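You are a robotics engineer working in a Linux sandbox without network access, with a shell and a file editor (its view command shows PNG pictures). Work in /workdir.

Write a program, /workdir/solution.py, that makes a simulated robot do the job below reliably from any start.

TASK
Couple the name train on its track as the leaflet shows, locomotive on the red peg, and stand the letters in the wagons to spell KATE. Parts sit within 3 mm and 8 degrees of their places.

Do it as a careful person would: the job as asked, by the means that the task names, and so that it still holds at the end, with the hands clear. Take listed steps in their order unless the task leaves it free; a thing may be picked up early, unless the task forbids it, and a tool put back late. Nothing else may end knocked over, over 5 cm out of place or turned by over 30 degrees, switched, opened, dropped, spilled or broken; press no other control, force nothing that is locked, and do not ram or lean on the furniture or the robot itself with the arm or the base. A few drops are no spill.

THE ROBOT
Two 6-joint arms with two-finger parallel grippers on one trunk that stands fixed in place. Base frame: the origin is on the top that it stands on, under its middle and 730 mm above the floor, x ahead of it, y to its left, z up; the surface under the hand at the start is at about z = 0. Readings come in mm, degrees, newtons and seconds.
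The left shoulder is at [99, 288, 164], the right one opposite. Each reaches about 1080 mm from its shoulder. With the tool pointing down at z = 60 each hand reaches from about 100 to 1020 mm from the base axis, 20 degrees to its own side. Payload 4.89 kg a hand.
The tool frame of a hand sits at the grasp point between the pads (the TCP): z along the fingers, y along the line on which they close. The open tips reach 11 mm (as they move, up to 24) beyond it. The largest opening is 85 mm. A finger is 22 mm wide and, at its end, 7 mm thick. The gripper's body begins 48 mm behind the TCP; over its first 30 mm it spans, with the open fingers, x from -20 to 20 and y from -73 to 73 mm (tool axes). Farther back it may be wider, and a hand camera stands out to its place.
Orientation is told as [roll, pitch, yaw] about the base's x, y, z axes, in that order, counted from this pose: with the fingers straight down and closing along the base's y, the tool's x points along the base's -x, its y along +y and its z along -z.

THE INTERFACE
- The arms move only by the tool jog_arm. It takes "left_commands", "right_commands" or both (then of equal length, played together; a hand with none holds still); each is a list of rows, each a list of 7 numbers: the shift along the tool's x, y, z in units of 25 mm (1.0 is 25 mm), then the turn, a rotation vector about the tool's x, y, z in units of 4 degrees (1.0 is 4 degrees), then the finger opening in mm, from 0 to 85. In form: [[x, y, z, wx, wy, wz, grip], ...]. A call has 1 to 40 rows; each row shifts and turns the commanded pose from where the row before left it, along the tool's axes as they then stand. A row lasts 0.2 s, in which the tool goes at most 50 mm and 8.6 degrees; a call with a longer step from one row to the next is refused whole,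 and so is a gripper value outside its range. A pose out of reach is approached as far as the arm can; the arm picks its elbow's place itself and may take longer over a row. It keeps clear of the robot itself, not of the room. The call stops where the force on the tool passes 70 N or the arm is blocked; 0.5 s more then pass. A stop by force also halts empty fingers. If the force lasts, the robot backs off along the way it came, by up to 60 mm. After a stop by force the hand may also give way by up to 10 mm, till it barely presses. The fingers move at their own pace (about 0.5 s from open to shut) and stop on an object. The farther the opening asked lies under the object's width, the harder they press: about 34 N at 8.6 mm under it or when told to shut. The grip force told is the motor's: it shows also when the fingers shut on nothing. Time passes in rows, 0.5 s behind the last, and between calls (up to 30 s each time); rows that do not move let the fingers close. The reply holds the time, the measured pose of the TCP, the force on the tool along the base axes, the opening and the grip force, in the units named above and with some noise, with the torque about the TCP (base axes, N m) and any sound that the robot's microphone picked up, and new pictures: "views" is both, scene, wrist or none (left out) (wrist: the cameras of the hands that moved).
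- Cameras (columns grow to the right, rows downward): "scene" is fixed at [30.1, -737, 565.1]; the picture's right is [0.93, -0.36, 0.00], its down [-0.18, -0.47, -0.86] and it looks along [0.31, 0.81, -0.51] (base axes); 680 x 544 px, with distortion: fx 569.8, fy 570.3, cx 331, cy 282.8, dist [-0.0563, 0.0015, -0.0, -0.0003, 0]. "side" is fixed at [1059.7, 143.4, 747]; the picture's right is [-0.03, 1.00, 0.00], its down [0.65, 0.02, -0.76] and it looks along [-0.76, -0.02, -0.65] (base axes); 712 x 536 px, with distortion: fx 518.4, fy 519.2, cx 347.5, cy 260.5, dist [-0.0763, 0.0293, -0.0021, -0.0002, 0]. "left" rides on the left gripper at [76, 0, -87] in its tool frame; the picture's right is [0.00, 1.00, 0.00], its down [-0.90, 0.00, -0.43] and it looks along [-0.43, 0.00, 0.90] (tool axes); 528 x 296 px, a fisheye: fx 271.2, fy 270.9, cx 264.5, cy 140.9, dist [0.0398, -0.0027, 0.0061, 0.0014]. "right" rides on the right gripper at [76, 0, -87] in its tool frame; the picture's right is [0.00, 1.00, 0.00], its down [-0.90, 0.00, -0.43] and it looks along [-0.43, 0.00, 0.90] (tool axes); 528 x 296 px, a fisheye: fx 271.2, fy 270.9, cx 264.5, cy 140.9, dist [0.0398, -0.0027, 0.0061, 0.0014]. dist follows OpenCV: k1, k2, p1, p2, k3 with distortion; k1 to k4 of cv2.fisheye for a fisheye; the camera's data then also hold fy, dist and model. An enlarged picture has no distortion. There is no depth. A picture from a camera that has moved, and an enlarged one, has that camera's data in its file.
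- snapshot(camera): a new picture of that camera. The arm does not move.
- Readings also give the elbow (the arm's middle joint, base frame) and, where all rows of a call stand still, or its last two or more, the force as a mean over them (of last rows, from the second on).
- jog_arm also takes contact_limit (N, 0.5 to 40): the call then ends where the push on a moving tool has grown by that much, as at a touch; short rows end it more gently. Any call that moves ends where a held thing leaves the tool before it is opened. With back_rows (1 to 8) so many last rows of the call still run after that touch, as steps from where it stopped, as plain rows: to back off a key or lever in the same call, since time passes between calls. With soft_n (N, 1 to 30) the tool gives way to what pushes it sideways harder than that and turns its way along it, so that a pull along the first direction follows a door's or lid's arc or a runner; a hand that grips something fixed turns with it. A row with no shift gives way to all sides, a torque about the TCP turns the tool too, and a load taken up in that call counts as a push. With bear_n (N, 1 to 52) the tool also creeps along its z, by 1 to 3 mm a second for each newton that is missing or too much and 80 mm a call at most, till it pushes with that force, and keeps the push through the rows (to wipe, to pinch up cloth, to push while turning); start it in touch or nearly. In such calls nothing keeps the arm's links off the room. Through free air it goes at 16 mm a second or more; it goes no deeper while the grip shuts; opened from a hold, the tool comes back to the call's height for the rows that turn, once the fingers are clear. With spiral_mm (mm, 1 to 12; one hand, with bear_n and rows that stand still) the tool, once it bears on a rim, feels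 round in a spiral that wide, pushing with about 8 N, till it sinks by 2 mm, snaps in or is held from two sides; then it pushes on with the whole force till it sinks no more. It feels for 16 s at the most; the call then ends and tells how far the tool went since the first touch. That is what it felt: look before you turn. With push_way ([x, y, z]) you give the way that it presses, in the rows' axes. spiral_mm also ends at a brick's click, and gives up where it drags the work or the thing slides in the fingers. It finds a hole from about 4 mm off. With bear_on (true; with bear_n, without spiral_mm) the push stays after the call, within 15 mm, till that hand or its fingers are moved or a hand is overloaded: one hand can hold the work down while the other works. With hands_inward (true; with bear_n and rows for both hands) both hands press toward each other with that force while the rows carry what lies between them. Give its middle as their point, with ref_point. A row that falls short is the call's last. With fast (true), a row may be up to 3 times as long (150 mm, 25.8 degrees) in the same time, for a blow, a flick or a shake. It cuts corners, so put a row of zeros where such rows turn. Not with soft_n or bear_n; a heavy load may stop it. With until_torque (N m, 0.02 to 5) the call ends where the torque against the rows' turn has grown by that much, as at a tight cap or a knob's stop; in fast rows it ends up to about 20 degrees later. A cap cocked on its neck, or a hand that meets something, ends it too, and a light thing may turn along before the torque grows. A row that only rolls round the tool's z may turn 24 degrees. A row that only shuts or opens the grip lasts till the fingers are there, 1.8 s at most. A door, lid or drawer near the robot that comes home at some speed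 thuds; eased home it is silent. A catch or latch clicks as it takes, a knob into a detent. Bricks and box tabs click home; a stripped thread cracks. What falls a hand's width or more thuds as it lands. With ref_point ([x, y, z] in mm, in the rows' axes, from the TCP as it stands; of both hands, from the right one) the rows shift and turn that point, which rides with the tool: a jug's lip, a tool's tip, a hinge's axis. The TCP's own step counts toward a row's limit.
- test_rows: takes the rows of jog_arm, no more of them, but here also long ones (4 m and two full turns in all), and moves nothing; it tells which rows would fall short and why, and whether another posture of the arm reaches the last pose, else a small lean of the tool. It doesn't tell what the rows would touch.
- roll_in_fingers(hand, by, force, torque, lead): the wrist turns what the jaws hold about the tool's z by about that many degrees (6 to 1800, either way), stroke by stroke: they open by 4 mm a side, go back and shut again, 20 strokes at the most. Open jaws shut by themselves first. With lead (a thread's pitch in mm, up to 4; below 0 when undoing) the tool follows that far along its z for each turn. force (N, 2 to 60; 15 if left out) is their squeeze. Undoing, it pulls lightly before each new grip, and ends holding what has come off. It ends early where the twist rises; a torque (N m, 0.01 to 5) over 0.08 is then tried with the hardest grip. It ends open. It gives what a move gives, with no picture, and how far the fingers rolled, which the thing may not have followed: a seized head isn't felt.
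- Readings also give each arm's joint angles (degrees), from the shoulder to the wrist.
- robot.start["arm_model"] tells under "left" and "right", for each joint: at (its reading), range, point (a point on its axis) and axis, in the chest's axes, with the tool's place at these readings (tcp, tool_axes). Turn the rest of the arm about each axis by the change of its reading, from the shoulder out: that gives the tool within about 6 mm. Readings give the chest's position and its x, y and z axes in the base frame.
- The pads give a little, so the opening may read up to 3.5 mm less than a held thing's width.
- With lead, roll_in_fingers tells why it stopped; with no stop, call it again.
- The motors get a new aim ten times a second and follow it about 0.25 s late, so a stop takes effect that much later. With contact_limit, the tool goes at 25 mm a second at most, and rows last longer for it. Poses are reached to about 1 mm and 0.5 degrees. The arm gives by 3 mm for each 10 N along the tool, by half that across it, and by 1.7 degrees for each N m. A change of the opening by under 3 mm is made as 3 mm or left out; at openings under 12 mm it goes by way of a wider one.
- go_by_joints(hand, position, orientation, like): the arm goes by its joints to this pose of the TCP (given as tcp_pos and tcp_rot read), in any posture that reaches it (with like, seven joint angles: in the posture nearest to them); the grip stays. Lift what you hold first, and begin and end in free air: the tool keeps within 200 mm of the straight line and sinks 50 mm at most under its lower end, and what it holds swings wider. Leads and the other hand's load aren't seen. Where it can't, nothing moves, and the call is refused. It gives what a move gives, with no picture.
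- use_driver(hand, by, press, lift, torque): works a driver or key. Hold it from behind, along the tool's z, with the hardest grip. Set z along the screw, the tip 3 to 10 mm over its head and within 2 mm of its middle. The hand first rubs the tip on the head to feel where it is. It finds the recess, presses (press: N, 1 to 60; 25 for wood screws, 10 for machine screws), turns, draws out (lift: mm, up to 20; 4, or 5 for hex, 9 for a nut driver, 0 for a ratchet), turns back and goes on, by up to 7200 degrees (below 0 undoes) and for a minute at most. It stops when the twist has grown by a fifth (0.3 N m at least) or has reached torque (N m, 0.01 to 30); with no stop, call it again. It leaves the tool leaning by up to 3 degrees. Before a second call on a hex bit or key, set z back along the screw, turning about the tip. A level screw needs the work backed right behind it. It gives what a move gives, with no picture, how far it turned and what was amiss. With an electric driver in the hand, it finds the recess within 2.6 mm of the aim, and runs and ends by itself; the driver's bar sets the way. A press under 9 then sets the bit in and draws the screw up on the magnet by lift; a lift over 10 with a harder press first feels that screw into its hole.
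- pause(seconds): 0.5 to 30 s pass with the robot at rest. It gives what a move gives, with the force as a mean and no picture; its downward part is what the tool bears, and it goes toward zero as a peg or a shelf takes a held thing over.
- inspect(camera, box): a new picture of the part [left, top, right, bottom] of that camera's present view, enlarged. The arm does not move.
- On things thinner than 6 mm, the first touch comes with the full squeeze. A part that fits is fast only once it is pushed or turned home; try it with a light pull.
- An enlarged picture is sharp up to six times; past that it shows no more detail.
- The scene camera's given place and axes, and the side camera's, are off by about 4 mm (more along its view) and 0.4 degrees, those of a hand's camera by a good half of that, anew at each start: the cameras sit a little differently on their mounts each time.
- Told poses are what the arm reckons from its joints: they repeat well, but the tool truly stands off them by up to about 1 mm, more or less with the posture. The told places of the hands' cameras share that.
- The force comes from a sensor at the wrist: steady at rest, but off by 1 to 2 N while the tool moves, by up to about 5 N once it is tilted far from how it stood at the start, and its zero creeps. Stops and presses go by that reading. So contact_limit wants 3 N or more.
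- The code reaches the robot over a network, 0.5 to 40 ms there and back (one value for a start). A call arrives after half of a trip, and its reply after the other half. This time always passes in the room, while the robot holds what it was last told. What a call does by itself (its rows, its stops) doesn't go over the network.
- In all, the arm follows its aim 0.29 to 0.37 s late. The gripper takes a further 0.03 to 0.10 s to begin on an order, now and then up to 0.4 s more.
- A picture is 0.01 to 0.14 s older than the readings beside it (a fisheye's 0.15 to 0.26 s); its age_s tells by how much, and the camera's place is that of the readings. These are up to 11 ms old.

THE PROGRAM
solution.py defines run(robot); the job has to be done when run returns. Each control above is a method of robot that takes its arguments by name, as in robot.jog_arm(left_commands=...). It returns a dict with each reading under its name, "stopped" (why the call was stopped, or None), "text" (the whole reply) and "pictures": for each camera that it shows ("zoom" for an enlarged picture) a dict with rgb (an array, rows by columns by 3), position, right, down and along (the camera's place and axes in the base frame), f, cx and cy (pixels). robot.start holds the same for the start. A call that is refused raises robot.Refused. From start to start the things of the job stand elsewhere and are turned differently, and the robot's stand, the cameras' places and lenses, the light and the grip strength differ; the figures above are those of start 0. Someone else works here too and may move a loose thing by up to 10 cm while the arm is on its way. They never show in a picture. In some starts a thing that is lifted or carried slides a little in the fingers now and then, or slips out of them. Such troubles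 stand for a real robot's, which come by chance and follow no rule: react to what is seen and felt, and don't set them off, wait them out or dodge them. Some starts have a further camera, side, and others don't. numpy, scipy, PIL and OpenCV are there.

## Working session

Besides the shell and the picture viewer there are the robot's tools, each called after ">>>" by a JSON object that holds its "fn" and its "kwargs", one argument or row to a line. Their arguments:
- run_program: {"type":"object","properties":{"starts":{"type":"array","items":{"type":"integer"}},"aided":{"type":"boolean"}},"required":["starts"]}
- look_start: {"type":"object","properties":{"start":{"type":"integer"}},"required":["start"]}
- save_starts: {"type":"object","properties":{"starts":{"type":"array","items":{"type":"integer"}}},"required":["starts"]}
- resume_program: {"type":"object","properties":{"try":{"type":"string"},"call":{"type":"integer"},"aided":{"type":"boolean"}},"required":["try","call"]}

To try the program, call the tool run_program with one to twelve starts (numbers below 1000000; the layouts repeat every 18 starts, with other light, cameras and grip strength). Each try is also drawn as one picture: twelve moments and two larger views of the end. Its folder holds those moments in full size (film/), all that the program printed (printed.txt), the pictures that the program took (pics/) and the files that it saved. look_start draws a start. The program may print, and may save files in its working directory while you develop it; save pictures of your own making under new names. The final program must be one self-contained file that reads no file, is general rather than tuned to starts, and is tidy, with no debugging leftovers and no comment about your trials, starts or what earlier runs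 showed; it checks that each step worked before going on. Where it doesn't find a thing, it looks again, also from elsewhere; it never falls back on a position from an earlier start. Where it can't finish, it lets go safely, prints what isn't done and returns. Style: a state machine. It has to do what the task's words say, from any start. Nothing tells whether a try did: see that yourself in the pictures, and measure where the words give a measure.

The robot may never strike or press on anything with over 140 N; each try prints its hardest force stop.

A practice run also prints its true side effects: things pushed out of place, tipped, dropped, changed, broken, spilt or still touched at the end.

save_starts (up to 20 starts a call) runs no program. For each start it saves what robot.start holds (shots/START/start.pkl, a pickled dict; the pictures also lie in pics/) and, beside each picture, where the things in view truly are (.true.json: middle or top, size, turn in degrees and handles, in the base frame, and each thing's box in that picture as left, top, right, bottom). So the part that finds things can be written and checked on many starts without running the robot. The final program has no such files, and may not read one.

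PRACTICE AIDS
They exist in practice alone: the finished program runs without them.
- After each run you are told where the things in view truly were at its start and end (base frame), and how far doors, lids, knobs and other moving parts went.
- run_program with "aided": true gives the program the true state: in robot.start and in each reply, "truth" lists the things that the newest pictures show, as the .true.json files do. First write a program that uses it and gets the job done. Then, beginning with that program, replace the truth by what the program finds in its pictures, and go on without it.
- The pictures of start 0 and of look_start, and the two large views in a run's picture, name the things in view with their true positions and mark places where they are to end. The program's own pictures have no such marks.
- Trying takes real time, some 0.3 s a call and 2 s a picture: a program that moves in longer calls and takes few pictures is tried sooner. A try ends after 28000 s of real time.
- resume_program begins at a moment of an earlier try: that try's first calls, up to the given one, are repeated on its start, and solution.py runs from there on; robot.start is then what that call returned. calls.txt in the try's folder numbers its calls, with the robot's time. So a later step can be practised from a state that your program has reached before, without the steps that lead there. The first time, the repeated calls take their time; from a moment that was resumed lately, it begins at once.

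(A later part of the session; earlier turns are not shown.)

```bash
cd /workdir && cat src/b_parts.py && cat src/c_vision.py
```

```text
# ------------------------------------------------------------------------------------- parts
# A part's x runs toward the tail of the train, as the name reads; z is up from its underside.

WORD = 'KATE'
TRACK_PEG = -165.0
GROOVE_FLOOR = 10.6
SLOT_FLOOR = 21.0
HITCH = {'locomotive': 41.0, 'wagon': 31.0}
BOARD_HEIGHT = 12.0
LETTER_PAINTS = {'K': 'red', 'A': 'yellow', 'T': 'green', 'E': 'purple', 'L': 'teal', 'N': 'pink'}


def peg(paint, x, base):
    return Solid(paint, lathe(2, (x, 0, base), [(0, 3), (8.9, 3), (10.4, 1.5)]))


def running_gear(paint, hitch, axles):
    """The ring in front, the tongue with its peg behind, and the wheels."""
    solids = [Solid(paint, lathe(2, (-hitch, 0, 0), [(12.6, 6.9), (16.6, 6.9)]),
                    lathe(2, (-hitch, 0, 0), [(12.59, 3.55), (16.61, 3.55)])),
              Solid(paint, box((5.8 - hitch, 9 - hitch), (-4, 4), (12.6, 16.6))),
              Solid(paint, box((hitch - 9, hitch + 5), (-5, 5), (8.4, 11.9))), peg(paint, hitch, 11.9)]
    for x, side in itertools.product(axles, (-1, 1)):
        centre = (x, 16.5 * side, 9)
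        solids += [Solid('black', lathe(1, centre, [(-2.3, 7), (-1.1, 8.95), (1.1, 8.95), (2.3, 7)], 16)),
                   Solid(paint, lathe(1, centre, [(0, 3.15), (2.55 * side, 3.15)], 12))]
    return solids


def wagon_shape():
    body = Solid('white', box((-23, 23), (-13, 13), (8.4, 30)), box((-15.43, 15.43), (-4.35, 4.35), (SLOT_FLOOR, 30.01)))
    return Shape([body] + running_gear('white', HITCH['wagon'], (-14, 14)), 1.2, [Z, Y - 0.3 * Z, -Y - 0.3 * Z, -Z])


def locomotive_shape():
    return Shape([Solid('blue', box((-33, 33), (-13, 13), (8.4, 19.2))),
                  Solid('blue', box((7.3, 31.9), (-12.8, 12.8), (18, 55))),
                  Solid('blue', lathe(0, (0, 0, 30), [(-32.3, 9), (-29.3, 11.6), (8, 11.6)], 24)),
                  Solid('black', box((5.1, 32.9), (-13.9, 13.9), (54.7, 57))),
                  Solid('black', lathe(2, (-21.2, 0, 0), [(38, 3.95), (56.1, 6.1)])),
                  Solid('white', box((12.9, 26.3), (-13.1, 13.1), (38, 49.4)))]
                 + running_gear('blue', HITCH['locomotive'], (-22, 0, 22)), 1.5, [Z, Y - 0.1 * Z, -Y - 0.1 * Z, -Z])


def letter_shape(letter):
    """A foot that fits a slot, and strokes given by their left and right ends below and above."""
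    strokes = {'K': [(9, -17, -9, 51, -17, -9), (9, 7, 17, 32, -8.5, 1.5), (26, -16.3, -6.3, 51, 7, 17)],
               'A': [(9, -17, -8.5, 51, -4, 4), (9, 8.5, 17, 51, -4, 4), (17.3, -8, 8, 24.4, -8, 8)],
               'T': [(8, -4.5, 4.5, 50, -4.5, 4.5), (43, -17, 17, 51, -17, 17)],
               'E': [(9, -15, -7, 51, -15, -7), (9, -15, 15, 17, -15, 15), (26, -15, 10, 34, -15, 10),
                     (43, -15, 15, 51, -15, 15)],
               'L': [(9, -15, -7, 51, -15, -7), (9, -15, 15, 17, -15, 15)],
               'N': [(9, -17, -9, 51, -17, -9), (9, 9, 17, 51, 9, 17), (9, 8, 17, 51, -17, -8)]}[letter]
    pieces = [np.vstack([box((-15, 15), (-4, 4), (1, 9)), box((-14, 14), (-3, 3), (0,))])]
    pieces += [np.vstack([box(s[1:3], (-4, 4), s[:1]), box(s[4:], (-4, 4), s[3:4])]) for s in strokes]
    return Shape([Solid(LETTER_PAINTS[letter], piece) for piece in pieces], 0.9, [Z, Y, -Y])


def track_shape():
    grooves = [box((-158, 174), (13.4 * side, 19.7 * side), (GROOVE_FLOOR, 13.61)) for side in (-1, 1)]
    return Shape([Solid('wood', box((-180, 180), (-35, 35), (1.5, 13.6)), *grooves),
                  Solid('red', box((-175.9, -160.1), (-7.9, 7.9), (12, 22.6))), peg('red', TRACK_PEG, 22.6)],
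                 1.8, [Z], landmark=(TRACK_PEG, 0, 22.6), extent=110)


def leaflet_shape():
    """The sheet with the stand behind it, as one wedge on its front edge."""
    return Shape([Solid('white', np.vstack([box((-210, 210), (0, 193), (0,)), box((-210, 210), (153,), (264,))]))], 10, [Z])


SHAPES = {'wagon': wagon_shape(), 'locomotive': locomotive_shape(), 'track': track_shape(), 'leaflet': leaflet_shape(),
          **{letter: letter_shape(letter) for letter in LETTER_PAINTS}}


class Thing:
    """Something on the table as last seen: how well it matched, what share of it showed, its pose's spread."""

    def __init__(self, kind, where, shape=None):
        self.kind, self.pose, self.shape = kind, where, shape or SHAPES[kind]
        self.merit, self.shown, self.spread = 0.0, 0.0, None

    @property
    def middle(self):
        return apply(self.pose, self.shape.middle)

    @property
    def landmark(self):
        return apply(self.pose, self.shape.landmark)

    @property
    def corners(self):
        return apply(self.pose, self.shape.corners)

    @property
    def tilt(self):
        return angle_between(self.pose[:3, 2], Z)

    def hides(self, points, eye):
        back = inverse(self.pose)
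        return self.shape.hides(apply(back, points), apply(back, eye))

    def room_to(self, balls):
        """The least distance from these balls, or a large one if none is near."""
        near = balls[np.linalg.norm(balls[:, :3] - self.middle, axis=1) < self.shape.radius + balls[:, 3] + 40]
        if not len(near):
            return 40.0
        return (self.shape.distance(apply(inverse(self.pose), near[:, :3])) - near[:, 3]).min()


# ------------------------------------------------------------------------------------ vision
# A spread is the covariance of a twist about a thing's landmark: mm along, then degrees about, the base axes.

SLANTS = 12
GOOD_ENOUGH = 0.36


def spread_of(slack, axes=np.eye(3)):
    """The spread of a pose that may be off by so much along and about these axes."""
    both = np.kron(np.eye(2), axes)
    return both @ np.diag(np.square(slack, dtype=float)) @ both.T


LOOSE = spread_of([20, 20, 8, 15, 15, 20])
LEVEL = spread_of([20, 20, 2, 0.3, 0.3, 10])
ARM_ERROR = spread_of([0.4, 0.4, 0.4, 0.1, 0.1, 0.1])


def ramp(values, low, high):
    return np.clip((values - low) / (high - low), 0, 1)


def blur(image, sigma):
    return cv2.GaussianBlur(image, (0, 0), sigma, borderType=cv2.BORDER_REPLICATE)


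@functools.cache
def resting_poses(kind):
    """Poses about the landmark: on each of its rests, turned all round, and a loose part also leaning."""
    shape = SHAPES[kind]
    leans = [np.eye(3)] + [turn(turn(Z, way) @ X, 20) for way in range(0, 360, 60) if kind != 'track']
    turns = [turn(Z, yaw) for yaw in range(0, 360, 2 if kind == 'track' else 12)]
    rotations = [yaw @ lean @ swing(up, Z) for up in shape.rests for lean in leans for yaw in turns]
    return np.array([pose(-rotation @ shape.landmark, rotation) for rotation in rotations])


class View:
    """One picture, with the pose of its camera and the things that may hide others in it."""

    def __init__(self, picture, camera, blockers=()):
        self.camera, self.eye, self.blockers = camera, camera[:3, 3], list(blockers)
        self.focus, self.centre = picture['f'], np.array([picture['cx'], picture['cy']])
        self.image = blur(picture['rgb'].astype(np.float32), 0.8)
        self.size = np.array(self.image.shape[1::-1])
        self.brightness = blur(self.image.mean(2), 8) + 30
        self.paints = self.paint_maps()

    def paint_maps(self):
        """For each paint, how much each pixel looks like it, with the light's own colour taken out."""
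        pixels = self.image[::4, ::4].reshape(-1, 3) + 1
        paleness = pixels.min(1) / pixels.max(1)
        greys = pixels[paleness >= np.percentile(paleness, 65)]
        balanced = blur(self.image, 0.8) / np.median(greys / greys.mean(1, keepdims=True), axis=0)
        hue, saturation, value = cv2.split(cv2.cvtColor(balanced, cv2.COLOR_RGB2HSV))
        lightness = value / np.maximum(cv2.blur(value, (121, 121)), 1)
        maps = [ramp(saturation, 0.4, 0.25) * ramp(lightness, 0.5, 1.1), ramp(lightness, 0.85, 0.55) * ramp(saturation, 0.6, 0.4)]
        for middle, spread, least in COLOURS.values():
            maps.append(ramp(np.abs((hue - middle + 180) % 360 - 180), 1.3 * spread, 0.7 * spread)
                        * ramp(saturation, least - 0.07, least + 0.04) * ramp(value, 10, 25))
        return np.array(maps, np.float32)

    def project(self, points):
        local = apply(inverse(self.camera), points)
        return self.focus * local[..., :2] / np.maximum(local[..., 2:], 1) + self.centre

    def point_at(self, pixel, height):
        ray = self.camera[:3, :3] @ np.r_[(pixel - self.centre) / self.focus, 1]
        return self.eye + ray * (height - self.eye[2]) / min(ray[2], -0.05)

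    def scale_at(self, point):
        """Pixels to the mm."""
        return self.focus / max((point - self.eye) @ self.camera[:3, 2], 1)

    def shows(self, points, but=None):
        pixels = self.project(points)
        shown = ((pixels > 3) & (pixels < self.size - 4)).all(1)
        for blocker in self.blockers:
            if blocker is not but and shown.any():
                shown[shown] = ~blocker.hides(points[shown], self.eye)
        return shown

    def sample(self, image, pixels):
        return cv2.remap(image, pixels.astype(np.float32), None, cv2.INTER_LINEAR, borderMode=cv2.BORDER_REPLICATE)

    def spots(self, kind, height):
        """Places at this height where the picture has the colours of such a thing, the likeliest first."""
        shape = SHAPES[kind]
        scale = self.scale_at(self.point_at(self.size / 2, height))
        if kind == 'wagon':
            grey = self.image.min(2)
            relief = ramp(np.abs(blur(grey, scale) - blur(grey, 3 * scale)) / self.brightness, 0.02, 0.12)
            evidence, least = blur(relief * self.paints[:2].max(0), 11 * scale), 0.15
        else:
            paint = {'locomotive': 'blue', 'track': 'red', **LETTER_PAINTS}[kind]
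            evidence, least = blur(self.paints[PAINTS.index(paint)], min(0.22 * shape.radius, 9) * scale), 0.12
        window = np.ones((int(30 * scale) | 1,) * 2, np.uint8)
        peaks = np.argwhere((evidence > least) & (evidence == cv2.dilate(evidence, window)))
        peaks = sorted(peaks, key=lambda peak: -evidence[tuple(peak)])[:10]
        return [point for point in (self.point_at(peak[::-1], height) for peak in peaks) if self.shows(point[None])[0]]

    def layers(self, corner, pitch, count):
        """A square cut from the picture: where it has edges of each slant, then each paint."""
        grid = corner + pitch * np.stack(np.meshgrid(np.arange(count), np.arange(count)), axis=-1)
        patch = self.sample(blur(self.image, 0.4 * pitch), grid) / self.sample(self.brightness, grid)[..., None]
        down, right = np.gradient(patch, axis=(0, 1))
        xx, yy, xy = (right * right).sum(2), (down * down).sum(2), (right * down).sum(2)
        strength, slant = ramp(np.sqrt(xx + yy), 0.02, 0.14) ** 0.7, np.arctan2(2 * xy, xx - yy)
        edges = [strength * ramp(np.cos(slant - 2 * np.pi * i / SLANTS), 0.3, 0.9) for i in range(SLANTS)]
        edges = [blur(cv2.dilate(layer.astype(np.float32), np.ones((2, 2))), 0.8) for layer in edges]
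        layers = np.array(edges + [self.sample(paint, grid) for paint in self.paints])
        layers[:, ((grid < 0) | (grid > self.size - 1)).any(2)] = 0.3
        return (255 * layers).astype(np.uint8)

    def match(self, shape, poses, radius, count):
        """The few poses whose sketch suits the picture best when slid over the table by up to radius."""
        rotations, origins = np.asarray(poses)[:, :3, :3], np.asarray(poses)[:, :3, 3]
        places = rotations @ shape.landmark + origins
        scale = self.scale_at(places.mean(0))
        pitch = max(1.0, scale * shape.extent / 32)
        slide = int(radius * scale / pitch) + 1
        half = int((1.4 * shape.extent + np.ptp(places, axis=0).max() / 2) * scale / pitch) + slide
        corner = self.project(places.mean(0)) - half * pitch
        windows = sliding_window_view(self.layers(corner, pitch, 2 * half + 1), (2 * slide + 1,) * 2, axis=(1, 2))

        directions = unit(np.einsum('nij,ni->nj', rotations, self.eye - places))
        edges, skin = map(np.array, zip(*(shape.sketch_from(tuple(key)) for key in np.round(4 * directions))))
        points = np.hstack([shape.edges[edges], shape.skin[skin], shape.edges[edges] + shape.tangents[edges]])
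        pixels, ahead = np.split(self.project(points @ rotations.swapaxes(1, 2) + origins[:, None]), [-edges.shape[1]], axis=1)
        along = ahead - pixels[:, :edges.shape[1]]
        slants = np.round(np.arctan2(along[..., 0], -along[..., 1]) * SLANTS / np.pi).astype(int) % SLANTS
        layers = np.hstack([slants, SLANTS + shape.paints[skin]])
        cells = np.clip(np.round((pixels - corner) / pitch).astype(int) - slide, 0, windows.shape[1] - 1)
        scores = np.array([windows[layer, cell[:, 1], cell[:, 0]].sum(0, dtype=np.uint16).ravel() for layer, cell in zip(layers, cells)])
        centred = pixels - pixels.mean(1, keepdims=True)
        areas = np.linalg.det(centred.swapaxes(1, 2) @ centred)

        chosen = []
        for i in np.argsort(-(scores.max(1) * areas ** 0.05)):
            slid = (np.array(divmod(scores[i].argmax(), 2 * slide + 1)[::-1]) - slide) * pitch
            p = shifted(poses[i], self.point_at(self.project(places[i]) + slid, places[i, 2]) - places[i])
            if all(np.any(np.greater(gap(p, other), (shape.extent / 8, 700 / shape.radius))) for other in chosen):
                chosen.append(p)
            if len(chosen) == count:
                break
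        return chosen

    def edge_offsets(self, pixels, normals, reach):
        """How far along each normal the nearest good edge lies, and how plain it is."""
        steps = np.arange(-reach - 2, reach + 3)
        lines = pixels[:, None] + steps[:, None] * normals[:, None]
        aside = normals[:, None, ::-1] * (1, -1)
        first, second = self.sample(self.image, lines + aside), self.sample(self.image, lines - aside)
        across = np.linalg.norm((first + second)[:, 2:] - (first + second)[:, :-2], axis=2) / 2
        along = np.linalg.norm(first - second, axis=2)[:, 2:-2]
        before, here, after = across[:, :-2], across[:, 1:-1], across[:, 2:]
        plain = ramp(here / self.sample(self.brightness, pixels[:, None]), 0.025, 0.12) * ramp(along / (here + 1e-3), 0.6, 0.3)
        plain *= (here >= before) & (here > after)
        best = np.arange(len(pixels)), (plain * np.exp(-(steps[2:-2] / reach) ** 2)).argmax(1)
        bend = np.minimum(before[best] - 2 * here[best] + after[best], -1e-3)
        return steps[2:-2][best[1]] + np.clip(0.5 * (before[best] - after[best]) / bend, -1, 1), plain[best]

    def edge_terms(self, thing, edges):
        """Of edge points: their pixels and normals, how a twist moves them, and the length they stand for."""
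        points = apply(thing.pose, thing.shape.edges[edges])
        pixels = self.project(points)
        along = self.project(points + thing.shape.tangents[edges] @ thing.pose[:3, :3].T) - pixels
        normals = unit(along[:, ::-1] * (1, -1))
        local = apply(inverse(self.camera), points)
        slopes = np.column_stack([normals, -(normals * local[:, :2]).sum(1) / local[:, 2]]) * self.focus / local[:, 2:]
        slopes = slopes @ self.camera[:3, :3].T
        lengths = thing.shape.weights[edges] * np.linalg.norm(along, axis=1) * local[:, 2] / self.focus
        return pixels, normals, np.hstack([slopes, np.radians(np.cross(points - thing.landmark, slopes))]), lengths

    def draw_on(self, thing, edges, reaches, start, spread):
        """Moves the thing so that these edges meet those of the picture; tells what share of them do."""
        stiffness = np.linalg.inv(spread)
        for reach in reaches:
            pixels, normals, slopes, lengths = self.edge_terms(thing, edges)
            offsets, plain = self.edge_offsets(pixels, normals, reach)
            weights = lengths * plain / (1 + (3 * offsets / reach) ** 2) / reach ** 2
            # Blur makes a thing seem a little larger or smaller, so that is given a term of its own.
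            slopes = np.column_stack([slopes, slopes[:, :3] @ (thing.landmark - self.eye)])
            information = slopes.T @ (weights[:, None] * slopes) + block_diag(stiffness, 0.006 ** -2)
            pull = slopes.T @ (weights * offsets) - np.append(stiffness @ offset_of(thing.pose, start, thing.landmark), 0)
            thing.pose = nudged(thing.pose, np.linalg.solve(information, pull)[:6], thing.landmark)
        thing.spread = np.linalg.inv(information)[:6, :6]
        met = plain * np.exp(-(offsets / 1.3) ** 2)
        return np.sqrt(abs(np.linalg.det(normals.T * (lengths * met) @ normals)) / (np.linalg.det(normals.T * lengths @ normals) + 1))

    def widest_reach(self, thing):
        return int(np.clip(0.1 * min(thing.shape.extent, 120) * self.scale_at(thing.landmark), 5, 16))

    def fit(self, known, spread, start=None):
        """The thing as this picture shows it, given that it lies within the spread of the start pose."""
        start = known.pose if start is None else start
        thing = Thing(known.kind, start)
        widest = min(self.widest_reach(thing), 3 + int(2.5 * np.sqrt(spread.diagonal()[:3].max()) * self.scale_at(thing.landmark)))
        for reaches in ((widest, widest, widest * 2 // 3 + 1, widest // 2 + 2), (4, 3, 3, 3)):
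            edges = thing.shape.edges_from(apply(inverse(thing.pose), self.eye))
            shown = self.shows(apply(thing.pose, thing.shape.edges[edges]), but=known)
            if shown.sum() < 25:
                return thing
            met = self.draw_on(thing, edges[shown], reaches, start, spread)
        thing.shown = shown.mean()
        thing.merit = met * self.likeness(thing, known)
        return thing

    def likeness(self, thing, known):
        """How well the picture has the thing's paints on it, and not its colour around it."""
        shape = thing.shape
        skin = shape.sketch_from(tuple(np.round(4 * unit((self.eye - thing.landmark) @ thing.pose[:3, :3]))))[1]
        points = apply(thing.pose, shape.skin[skin])
        shown = self.shows(points, but=known)
        if not shown.any():
            return 1.0
        columns, rows = self.project(points[shown]).round().astype(int).T
        painted = self.paints[shape.paints[skin][shown], rows, columns].mean()
        if thing.kind not in LETTER_PAINTS:
            return ramp(painted, 0.1, 0.6)
        covered = np.zeros(self.size[::-1], np.uint8)
        for solid in shape.solids:
            outline = self.project(apply(thing.pose, solid.hulls[0].points)).round().astype(np.int32)
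            cv2.fillConvexPoly(covered, cv2.convexHull(outline), 1)
        outside = cv2.distanceTransform(1 - covered, cv2.DIST_L2, 3)
        colour = self.paints[shape.paints[0]]
        spilt = colour[(outside > 2) & (outside < 12 * self.scale_at(thing.middle))].sum()
        return ramp(painted, 0.1, 0.7) * (1 - spilt / (spilt + colour[covered > 0].sum() + 1)) ** 2

    def find(self, known, poses, radius, spread, count=8):
        """The thing as best fitted near any of these poses."""
        trials = []
        for start in self.match(known.shape, poses, radius, count):
            thing = Thing(known.kind, start)
            edges = thing.shape.sketch_from(tuple(np.round(4 * unit((self.eye - thing.landmark) @ start[:3, :3]))))[0]
            widest = self.widest_reach(thing)
            trials.append((self.draw_on(thing, edges, (widest, widest // 2 + 2, 4, 3), start, spread / 2), thing.pose))
        trials.sort(key=lambda trial: -trial[0])
        fits = [self.fit(known, spread, p) for met, p in trials[:4] if met >= 0.7 * trials[0][0]]
        return max(fits, key=lambda thing: thing.merit * min(1, thing.shown + 0.3))

    def discover(self, kind):
        """All things of this kind that show."""
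        spread, radius, least = (LEVEL, 12, 0.15) if kind == 'track' else (LOOSE, 22, 0.6)
        spots = self.spots(kind, SHAPES[kind].landmark[2] + (0 if kind == 'track' else BOARD_HEIGHT / 2))
        things = [self.find(Thing(kind, None), pose(spot) @ resting_poses(kind), radius, spread) for spot in spots]
        for thing in things:
            thing.merit *= min(1, thing.shown + 0.7 - least)
        return [thing for thing in things if thing.merit > GOOD_ENOUGH and thing.shown > least]

    def clutter(self, place, radius):
        """How strong the edges are round this place on the table; 1 where it does not show."""
        steps = np.arange(-radius, radius + 1, 1.5)
        points = place + box(steps, steps, (0,))
        if not self.shows(points[::37]).all():
            return 1.0
        patch = self.sample(self.image, self.project(points).reshape(len(steps), -1, 2)).mean(2)
        return np.percentile(np.hypot(*np.gradient(blur(np.log(patch + 10), 1.0))), 99)
```

```bash
cd /workdir && cat src/d_arm.py && cat src/e_cell.py
```

```text
# -------------------------------------------------------------------------------------- arms

DOWN = np.diag([-1.0, 1.0, -1.0])
WIDE_OPEN = 85.0


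def finger_reach(width):
    """How far the finger tips stand beyond the TCP at this opening."""
    return np.sqrt(57.15 ** 2 - (width / 2 - 5) ** 2) - 32.3


def hand_body(width):
    """The gripper in its tool frame, for what it hides from its own camera."""
    inner, tip = width / 2, finger_reach(width)
    solids = [Solid(None, box((-38, 38), (-45, 45), (-150, -75))), Solid(None, box((-20, 20), (-35, 35), (-75, -48)))]
    for side in (-1, 1):
        joint = box((-15, 15), (inner + 2, inner + 28), (tip - 34,))
        pieces = (box((-11.5, 11.5), (inner, inner + 8), (tip - 39, tip + 0.7)),
                  np.vstack([box((-8, 8), (inner + 7, inner + 15), (tip - 4,)), joint]),
                  np.vstack([box((-20, 20), (5, 73), (-70,)), joint]))
        solids += [Solid(None, piece * (1, side, 1)) for piece in pieces]
    return Body(solids)


def finger_balls(width):
    """Balls that fill the two fingers, in the tool frame."""
    inner, tip = width / 2, finger_reach(width)
    finger = np.vstack([beads((-8, inner + 3.5, tip - back), (8, inner + 3.5, tip - back), 3.5, 4) for back in (3.3, 10, 18, 28)]
                       + [beads((-3, inner + 10, tip - back), (3, inner + 10, tip - back), radius, 2)
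                          for back, radius in ((10, 5), (20, 7))]
                       + [beads((0, inner + 14, tip - 36), (0, inner / 3 + 38, -52), 16, 3)])
    return np.vstack([finger, finger * (1, -1, 1, 1)])


PALM_BALLS = np.vstack([beads((0, -45, -66), (0, 45, -66), 22, 5), beads((0, 0, -102), (0, 0, -135), 42, 2),
                        beads((-40, -8, -92), (-40, 8, -92), 18, 2), beads((-40, 0, -110), (60, 0, -110), 20, 2),
                        beads((83, -8, -99), (83, 8, -99), 21, 2)])


@dataclass
class Posture:
    """An arm at one tool pose: the balls that fill its fixed end, its forearm and its wrist."""
    root: np.ndarray
    forearm: np.ndarray
    wrist: np.ndarray
    stretch: float


class Linkage:
    """The geometry of one arm, in the elbow-up posture that it starts in."""

    def __init__(self, start, side):
        model = start['arm_model'][side]
        foot, shoulder, _, elbow, bend, twist, _ = np.array(model['point']) + start['chest position']
        inward = unit(shoulder - foot)
        wrist = np.array(model['point'][6]) + start['chest position']
        tcp = np.array(model['tcp']) + start['chest position']
        self.sign = 1 if side == 'left' else -1
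        self.foot = foot
        self.shoulder_offset = (shoulder - foot) @ inward
        self.wrist_offset = (twist - foot) @ inward
        self.upper = np.linalg.norm(np.cross(elbow - shoulder, inward))
        self.lower = np.linalg.norm(np.cross(bend - elbow, inward))
        self.knuckle = (wrist - twist) @ unit(model['axis'][5]) * self.sign
        self.tool = (tcp - twist) @ np.array(model['tool_axes'][2])

    def axes(self, wrist, pointing):
        """The arm's forward and inward directions and the axis of its fifth joint."""
        x, y = (wrist - self.foot)[:2]
        heading = np.arctan2(y, x) + self.sign * np.arcsin(min(1, self.wrist_offset / np.hypot(x, y)))
        forward = np.array([np.cos(heading), np.sin(heading), 0])
        right = np.array([forward[1], -forward[0], 0])
        return forward, self.sign * right, unit(np.cross(right, pointing))

    def coordinates(self, tool):
        """A tool pose as the wrist's bearing, radius and height, the pointing direction and the spin."""
        wrist = tool[:3, 3] - self.tool * tool[:3, 2]
        fifth = self.axes(wrist, tool[:3, 2])[2]
        x, y = (wrist - self.foot)[:2]
        spin = np.arctan2(-fifth @ tool[:3, 1], -fifth @ tool[:3, 0])
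        return np.r_[np.arctan2(y, x), np.hypot(x, y), wrist[2], tool[:3, 2], spin]

    def tool_pose(self, coordinates):
        bearing, radius, height, *pointing, spin = coordinates
        pointing = unit(pointing)
        wrist = np.r_[self.foot[:2] + radius * np.array([np.cos(bearing), np.sin(bearing)]), height]
        fifth = self.axes(wrist, pointing)[2]
        x = np.sin(spin) * np.cross(pointing, fifth) - np.cos(spin) * fifth
        return pose(wrist + self.tool * pointing, np.c_[x, np.cross(pointing, x), pointing])

    def posture(self, tool):
        """The Posture for a tool pose, or None where the joints do not reach it."""
        pointing = tool[:3, 2]
        wrist = tool[:3, 3] - self.tool * pointing
        forward, inward, fifth = self.axes(wrist, pointing)
        twist = wrist - self.knuckle * fifth
        bend = twist - self.wrist_offset * inward
        out, up = (bend - self.foot) @ forward, bend[2] - self.foot[2]
        span = np.hypot(out, up)
        if (not 140 < span < self.upper + self.lower - 6 or (wrist - self.foot) @ forward < 60
                or abs(pointing @ inward) > 0.93 or fifth @ tool[:3, 0] > np.cos(np.radians(9))):
            return None
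        rise = np.arctan2(up, out) + np.arccos((self.upper ** 2 + span ** 2 - self.lower ** 2) / (2 * self.upper * span))
        elbow = self.foot + self.upper * (np.cos(rise) * forward + np.sin(rise) * Z)
        side = self.shoulder_offset * inward
        root = [beads(self.foot * (1, 1, 0.1), self.foot * (1, 1, 0.4), 72, 2), beads(self.foot * (1, 1, 0.7), self.foot * (1, 1, 1.1), 62, 2),
                beads(self.foot + side / 2, self.foot + side, 64, 2), beads(self.foot + side, elbow + side, 54, 9)]
        forearm = [beads(elbow + side, elbow, 60, 3), beads(elbow, bend, 42, 10)]
        wrists = [beads(bend - 15 * inward, twist, 42, 4), beads(twist - 15 * fifth, wrist, 42, 3),
                  beads(wrist - 15 * pointing, wrist + 80 * pointing, 42, 3)]
        return Posture(np.vstack(root), np.vstack(forearm), np.vstack(wrists), span / (self.upper + self.lower))

    def route(self, start, end):
        """Tool poses from start to end that swing round the arm's foot and keep the last joint in range."""
        a, b = self.coordinates(start), self.coordinates(end)
        distance, _ = gap(start, end)
        count = int(max(distance / 30, np.degrees(np.abs(b - a)[[0, 3, 4, 5, 6]].sum()) / 12)) + 1
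        return [self.tool_pose(c) for c in np.linspace(a, b, count + 1)[1:-1]] + [end]


def carried(p, balls):
    return np.c_[apply(p, balls[:, :3]), balls[:, 3]]


def room_between(a, b):
    return (cdist(a[:, :3], b[:, :3]) - a[:, 3:] - b[:, 3]).min()


def line(start, end, step=35.0):
    """Poses along the straight way from start to end, at most step mm and 8 degrees apart."""
    twist = to_twist(inverse(start) @ end)
    count = int(max(np.linalg.norm(twist[:3]) / step, np.linalg.norm(twist[3:]) / 8)) + 1
    return [start @ from_twist(twist * (i + 1) / count) for i in range(count)]


def through(start, poses, step=35.0):
    return [p for a, b in zip([start, *poses], poses) for p in line(a, b, step)]


def backed(tool, distance):
    return shifted(tool, -distance * tool[:3, 2])


class Mishap(Exception):
    """A step did not go as planned."""


class Hand:
    """One arm with its gripper and its camera; load is the thing it holds, at hold in the tool's frame."""

    def __init__(self, robot, side):
        self.robot, self.side = robot, side
        self.linkage = Linkage(robot.start, side)
        self.load = self.hold = None
        self.opening = WIDE_OPEN
        self.read(robot.start)
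        self.aim = self.tool
        self.lens = robot.start['pictures'][side]
        axes = Rotation.from_matrix(np.array([self.lens[name] for name in ('right', 'down', 'along')]).T).as_matrix()
        self.mount = inverse(self.tool) @ pose(self.lens['position'], axes)
        sign = self.linkage.sign
        self.rest = pose((125, 150 * sign, 650), turn(Z, -50 * sign) @ DOWN)

    def read(self, reply):
        rotation = Rotation.from_euler('xyz', reply[self.side + '_tcp_rot'], degrees=True).as_matrix()
        self.tool = pose(reply[self.side + '_tcp_pos'], rotation @ DOWN)
        self.width = float(np.clip(reply[self.side + '_gripper_width'], 0, WIDE_OPEN))
        if self.load:
            self.load.pose = self.tool @ self.hold

    def rows(self, path):
        twists = [to_twist(inverse(a) @ b) for a, b in zip([self.aim, *path], path)]
        return {self.side + '_commands': [[*map(float, twist / np.repeat([25, 4], 3)), float(self.opening)] for twist in twists]}

    def reaches(self, path):
        """Whether the robot says that it can follow this path."""
        try:
            reply = self.robot.test_rows(**self.rows([path[i] for i in np.unique(np.linspace(0, len(path) - 1, 40).astype(int))]))
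        except self.robot.Refused:
            return False
        return 'fall short' not in reply['text']

    def follow(self, path, **options):
        """Moves the tool along the path and lets it settle; tells whether it got to the end."""
        path = [*path, path[-1], path[-1]]
        for first in range(0, len(path), 40):
            stretch = path[first:first + 40]
            reply = self.robot.jog_arm(**self.rows(stretch), **options)
            self.read(reply)
            distance, angle = gap(stretch[-1], self.tool)
            self.aim = self.tool if reply['stopped'] or distance > 0.9 or angle > 0.5 else stretch[-1]
            if reply['stopped'] or distance > 5 or angle > 3:
                return False
        return True

    def feel_to(self, goal, step, force=8.0):
        """Goes straight to the goal unless it touches something; tells how far short it ended."""
        self.follow(line(self.aim, goal, step), contact_limit=force)
        return np.linalg.norm(self.tool[:3, 3] - goal[:3, 3])

    def grip(self, opening):
        self.opening = opening
        self.read(self.robot.jog_arm(**self.rows([self.aim])))

    def take(self, thing):
        self.load, self.hold = thing, inverse(self.tool) @ thing.pose

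    def balls(self, tool):
        posture = self.linkage.posture(tool)
        balls = [carried(tool, np.vstack([finger_balls(self.width), PALM_BALLS]))]
        return np.vstack(balls + ([posture.root, posture.forearm, posture.wrist] if posture else []))

    def aiming_at(self, target, direction, distance, over):
        """The tool pose from which the camera looks this way at the target; over turns the hand about."""
        right = unit(np.cross(Z, direction)) * (1 if over else -1)
        camera = pose(target - distance * direction, np.c_[right, np.cross(direction, right), direction])
        return camera @ pose(rotation=turn(X, -9)) @ inverse(self.mount)

    def view(self, target, radius, blockers):
        """An enlarged picture of what lies within this radius of the target."""
        local = apply(inverse(self.tool @ self.mount), target)
        size = np.array(self.lens['rgb'].shape[1::-1])
        half = int(np.clip(self.lens['f'] * np.arctan2(radius, np.linalg.norm(local)), 44, size[1] // 2))
        middle = (self.lens['cx'], self.lens['cy']) + self.lens['f'] * np.radians(angle_between(local, Z)) * unit(local[:2])
        middle = np.clip(middle.round(), half, size - half)
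        reply = self.robot.inspect(camera=self.side, box=[int(v) for v in (*(middle - half), *(middle + half))])
        own = Thing('hand', self.tool, hand_body(self.width))
        return View(reply['pictures']['zoom'], self.tool @ self.mount, [own, *blockers])

    def calibrate(self, track, looks):
        """Corrects the camera's mount so that its (camera pose, Sighting) pairs of the track agree."""
        def misfits(values):
            twist, place = values[:6], nudged(track.pose, values[6:], track.landmark)
            rows = [twist / np.repeat([2.5, 0.3], 3), np.r_[place[2, 3] / 1.0, place[:2, 2] / 0.002]]
            for camera, sighting in looks:
                seen = camera @ from_twist(twist) @ inverse(camera) @ sighting.thing.pose
                spread = np.linalg.inv(sighting.information + np.diag(LOOSE ** -2)) + np.diag(np.repeat([0.3, 0.08], 3) ** 2)
                rows.append(np.linalg.solve(np.linalg.cholesky(spread), offset_of(seen, place, track.landmark)))
            return np.concatenate(rows)

        values = least_squares(misfits, np.zeros(12), loss='soft_l1', f_scale=2.0).x
        self.mount = self.mount @ from_twist(values[:6])
        track.pose = nudged(track.pose, values[6:], track.landmark)


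@dataclass(eq=False)
class Grasp:
    """A way to hold a part: the tool's pose in the part's frame, the width held, and how ill it is liked."""
    tool: np.ndarray
    width: float
    opening: float
    cost: float


def grasps_of(kind):
    """Grasps by the sides from above, and by the ends, at a slant, for a part that has to be turned."""
    def add(rotation, tip, width, cost):
        tool = pose(tip - finger_reach(width) * rotation[:, 2], rotation)
        grasps.extend(Grasp(tool, width, min(width + play, WIDE_OPEN), cost + extra) for play, extra in ((22, 0), (11, 1)))

    grasps = []
    width, x, z, pitches, liked = {'wagon': (26, 0, 20, (0, -15, 15, -28, 28), 0),
                                   'locomotive': (23.2, -7, 21.5, (0, -15, -28), 0)}.get(kind, (8, 0, 20, (0, -15, 15, -28, 28), 180))
    for pitch, flip in itertools.product(pitches, (0, 180)):
        tip = np.array([x, 0, z + 9 * abs(np.sin(np.radians(pitch)))])
        add(turn(Y, pitch) @ turn(Z, flip) @ DOWN, tip, width, abs(pitch) / 12 + (flip != liked))
    ends = {'wagon': [(46, (0, 0, 20), -6.5, (45, 58)), (73.9, (-1, 0, 12), 5, (135, 145))],
            'locomotive': [(64.2, (-0.2, 0, 30), 2, (48, 38, 58)), (65.2, (0.3, 0, 36), 10, (135, 145))],
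            'K': [(34, (0, 0, 43), -3, (45, 55))], 'A': [(21, (0, 0, 33), -3, (45, 55))],
            'T': [(34, (0, 0, 42), -3, (45, 55))], 'E': [(30, (0, 0, 42), -3, (45, 55))]}[kind]
    for width, centre, depth, rolls in ends:
        for (rank, roll), side, flip in itertools.product(enumerate(rolls), (-1, 1), (-90, 90)):
            rotation = turn(X, roll * side) @ turn(Z, flip) @ DOWN
            add(rotation, centre + depth * rotation[:, 2], width, 5 + rank / 2)
    return grasps


GRASPS = {kind: grasps_of(kind) for kind in (*HITCH, *WORD)}


# --------------------------------------------------------------------------------- workplace

TRAVEL_HEIGHT = 92.0
FIRST_VIEWS = [(x, y) for y, xs in ((0, (445, 215)), (210, (215, 445)), (420, (445, 215)), (-210, (445, 215)), (-420, (215, 445)))
               for x in xs]
FURTHER_VIEWS = list(itertools.product((100, 330, 570), range(-525, 526, 210)))


class Workplace:
    """What is known of the table, and how the hands get about on it without touching anything."""

    def __init__(self, robot):
        self.hands = [Hand(robot, side) for side in ('left', 'right')]
        self.leaflet = self.track = None
        self.loose, self.train = [], {}
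        self.overviews = []

    @property
    def fixtures(self):
        return [thing for thing in (self.leaflet, self.track, *self.train.values()) if thing]

    def other(self, hand):
        return self.hands[hand is self.hands[0]]

    def room(self, hand, tool, opening, handled=None, load=None):
        """How much more room than it needs the arm has at this pose, with the other arm at rest."""
        posture = hand.linkage.posture(tool)
        if posture is None:
            return -np.inf
        fingers, palm = carried(tool, finger_balls(opening)), carried(tool, PALM_BALLS)
        if load is not None:
            fingers = np.vstack([fingers, carried(tool, load)])
        gripper, arm = np.vstack([fingers, palm]), np.vstack([palm, posture.wrist, posture.forearm])
        rooms = [room_between(gripper, posture.root) - 22, room_between(posture.wrist, posture.root) - 30,
                 room_between(np.vstack([fingers, arm]), self.other(hand).balls(self.other(hand).rest)) - 25,
                 room_between(gripper, posture.forearm), (arm[:, 2] - arm[:, 3]).min() - BOARD_HEIGHT - 10]
        for thing in self.fixtures + self.loose:
            margin = 15 if thing is self.leaflet else 0
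            if thing is not hand.load:
                rooms.append(thing.room_to(arm) - margin - 6)
                if thing is not handled:
                    rooms.append(thing.room_to(fingers) - margin - 1)
        return min(rooms)

    def ways(self, hand, start, goal, opening, load=None, handled=None):
        """Clear paths that rise from start, cross above the parts and come down on the goal, the lowest first."""
        def raised(tool, height):
            balls = carried(tool, np.vstack([finger_balls(opening), PALM_BALLS, *([] if load is None else [load])]))
            return shifted(tool, max(0.0, height - (balls[:, 2] - balls[:, 3]).min()) * Z)

        if hand.linkage.posture(goal) is None:
            return
        least = [min(0.0, self.room(hand, tool, opening, handled) - 1) for tool in (start, goal)]
        for height in TRAVEL_HEIGHT + np.array([8, 50, 130, 220, 320]):
            up, over = raised(start, height), raised(goal, height)
            rise, cross, sink = line(start, up), through(up, hand.linkage.route(up, over)), line(over, goal)
            if (all(raised(tool, TRAVEL_HEIGHT)[2, 3] == tool[2, 3] for tool in cross)
                    and all(self.room(hand, tool, opening, load=load) >= least[0] for tool in cross)
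                    and all(self.room(hand, tool, opening, handled) >= limit for part, limit in zip((rise, sink), least) for tool in part)):
                yield rise + cross + sink

    def travel(self, hand, goal, handled=None):
        """Takes the hand to the goal; tells whether there was a way."""
        other = self.other(hand)
        if goal is not hand.rest:
            self.park(other)
        load = carried(hand.hold, load_balls(hand.load.shape)) if hand.load else None
        opening = hand.width if hand.load else max(hand.width, hand.opening)
        for path in self.ways(hand, hand.aim, goal, opening, load, handled):
            apart = min(room_between(hand.balls(tool), other.balls(other.tool)) for tool in path[2::2] + [goal])
            if apart > 10 and hand.reaches(path):
                if not hand.follow(path):
                    raise Mishap('the arm was stopped on its way')
                return True
        return False

    def park(self, hand):
        if gap(hand.tool, hand.rest)[0] > 10 and not self.travel(hand, hand.rest):
            raise Mishap(f'the {hand.side} arm finds no way to its rest')

    def view(self, hand, target, radius):
        return hand.view(target, radius, self.fixtures + ([hand.load] if hand.load else []))

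    def look(self, target, radius, distance, slant, bearings=range(0, 360, 30), hands=None):
        """Goes to see the target from one of these bearings; returns the hand and its View, or None."""
        def effort(hand):
            return np.linalg.norm(target - hand.linkage.foot) - 250 * (gap(hand.tool, hand.rest)[0] > 10)

        for hand in hands or sorted(self.hands, key=effort):
            directions = [turn(Z, bearing) @ turn(Y, slant) @ -Z for bearing in bearings]
            tools = [hand.aiming_at(target, direction, distance, over) for direction in directions for over in (False, True)]
            tools = [tool for tool in tools if self.room(hand, tool, WIDE_OPEN) > 12 and self.sees(hand, tool, target)]
            tools.sort(key=lambda tool: len(hand.linkage.route(hand.aim, tool)) + angle_between(tool[:3, 2], -Z) / 4)
            for tool in tools[:5]:
                if self.travel(hand, tool):
                    if hand.opening < WIDE_OPEN and not hand.load:
                        hand.grip(WIDE_OPEN)
                    return hand, self.view(hand, target, radius)
        return None

    def sees(self, hand, tool, target):
        eye = (tool @ hand.mount)[:3, 3]
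        sight = beads(eye, target, 10, 20)
        arms = np.vstack([hand.linkage.posture(tool).root, self.other(hand).balls(self.other(hand).rest)])
        return room_between(sight, arms) > 0 and not (self.leaflet and self.leaflet.room_to(sight) < 0)

    def overlook(self, place, bearings=range(0, 360, 30), slant=18):
        """Takes note of all that lies round this place on the table."""
        looked = self.look(np.r_[place, 20.0], 175, 450, slant, bearings)
        if looked:
            self.take_note(looked[1])
            self.overviews.append(looked[1])

    def take_note(self, view):
        """Brings the list of loose things up to date with a picture."""
        if not self.track:
            self.track = next((sighting.thing for sighting in view.discover('track') if sighting.merit > 0.5), None)
        kept = []
        for sighting in sorted((s for kind in (*HITCH, *LETTER_PAINTS) for s in view.discover(kind)), key=lambda s: -s.merit):
            sighting.thing.merit = sighting.merit
            if not any(coincide(sighting.thing, thing) for thing in (*kept, *self.train.values())):
                kept.append(sighting.thing)
        self.loose = [thing for thing in self.loose if view.shows(thing.corners).mean() < 0.9]
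        for thing in kept:
            rivals = [old for old in self.loose if coincide(old, thing) or old.kind == thing.kind != 'wagon']
            if all(old.merit < thing.merit for old in rivals):
                self.loose = [old for old in self.loose if old not in rivals] + [thing]

    def free_spots(self, near):
        """Places on the table that looked bare and have room round them, the best first."""
        spots = []
        for x, y in itertools.product(range(180, 560, 30), range(-420, 421, 30)):
            spot = np.array([x, y, BOARD_HEIGHT / 2])
            if all(thing.room_to(np.array([[x, y, 25, 20]])) > 45 for thing in self.fixtures + self.loose):
                clutter = min(view.clutter(spot, 55) for view in self.overviews)
                if clutter < 0.03:
                    spots.append((np.linalg.norm(spot - near) + 1e4 * clutter, spot))
        return [spot for _, spot in sorted(spots, key=lambda item: item[0])]


def coincide(a, b):
    """Whether two sightings are so near that they cannot be two things."""
    return np.linalg.norm(a.middle - b.middle) < (30 if (a.kind in HITCH) == (b.kind in HITCH) else 12)


def load_balls(shape):
    return np.c_[shape.edges[::25], np.full(len(shape.edges[::25]), 2.0)]
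```

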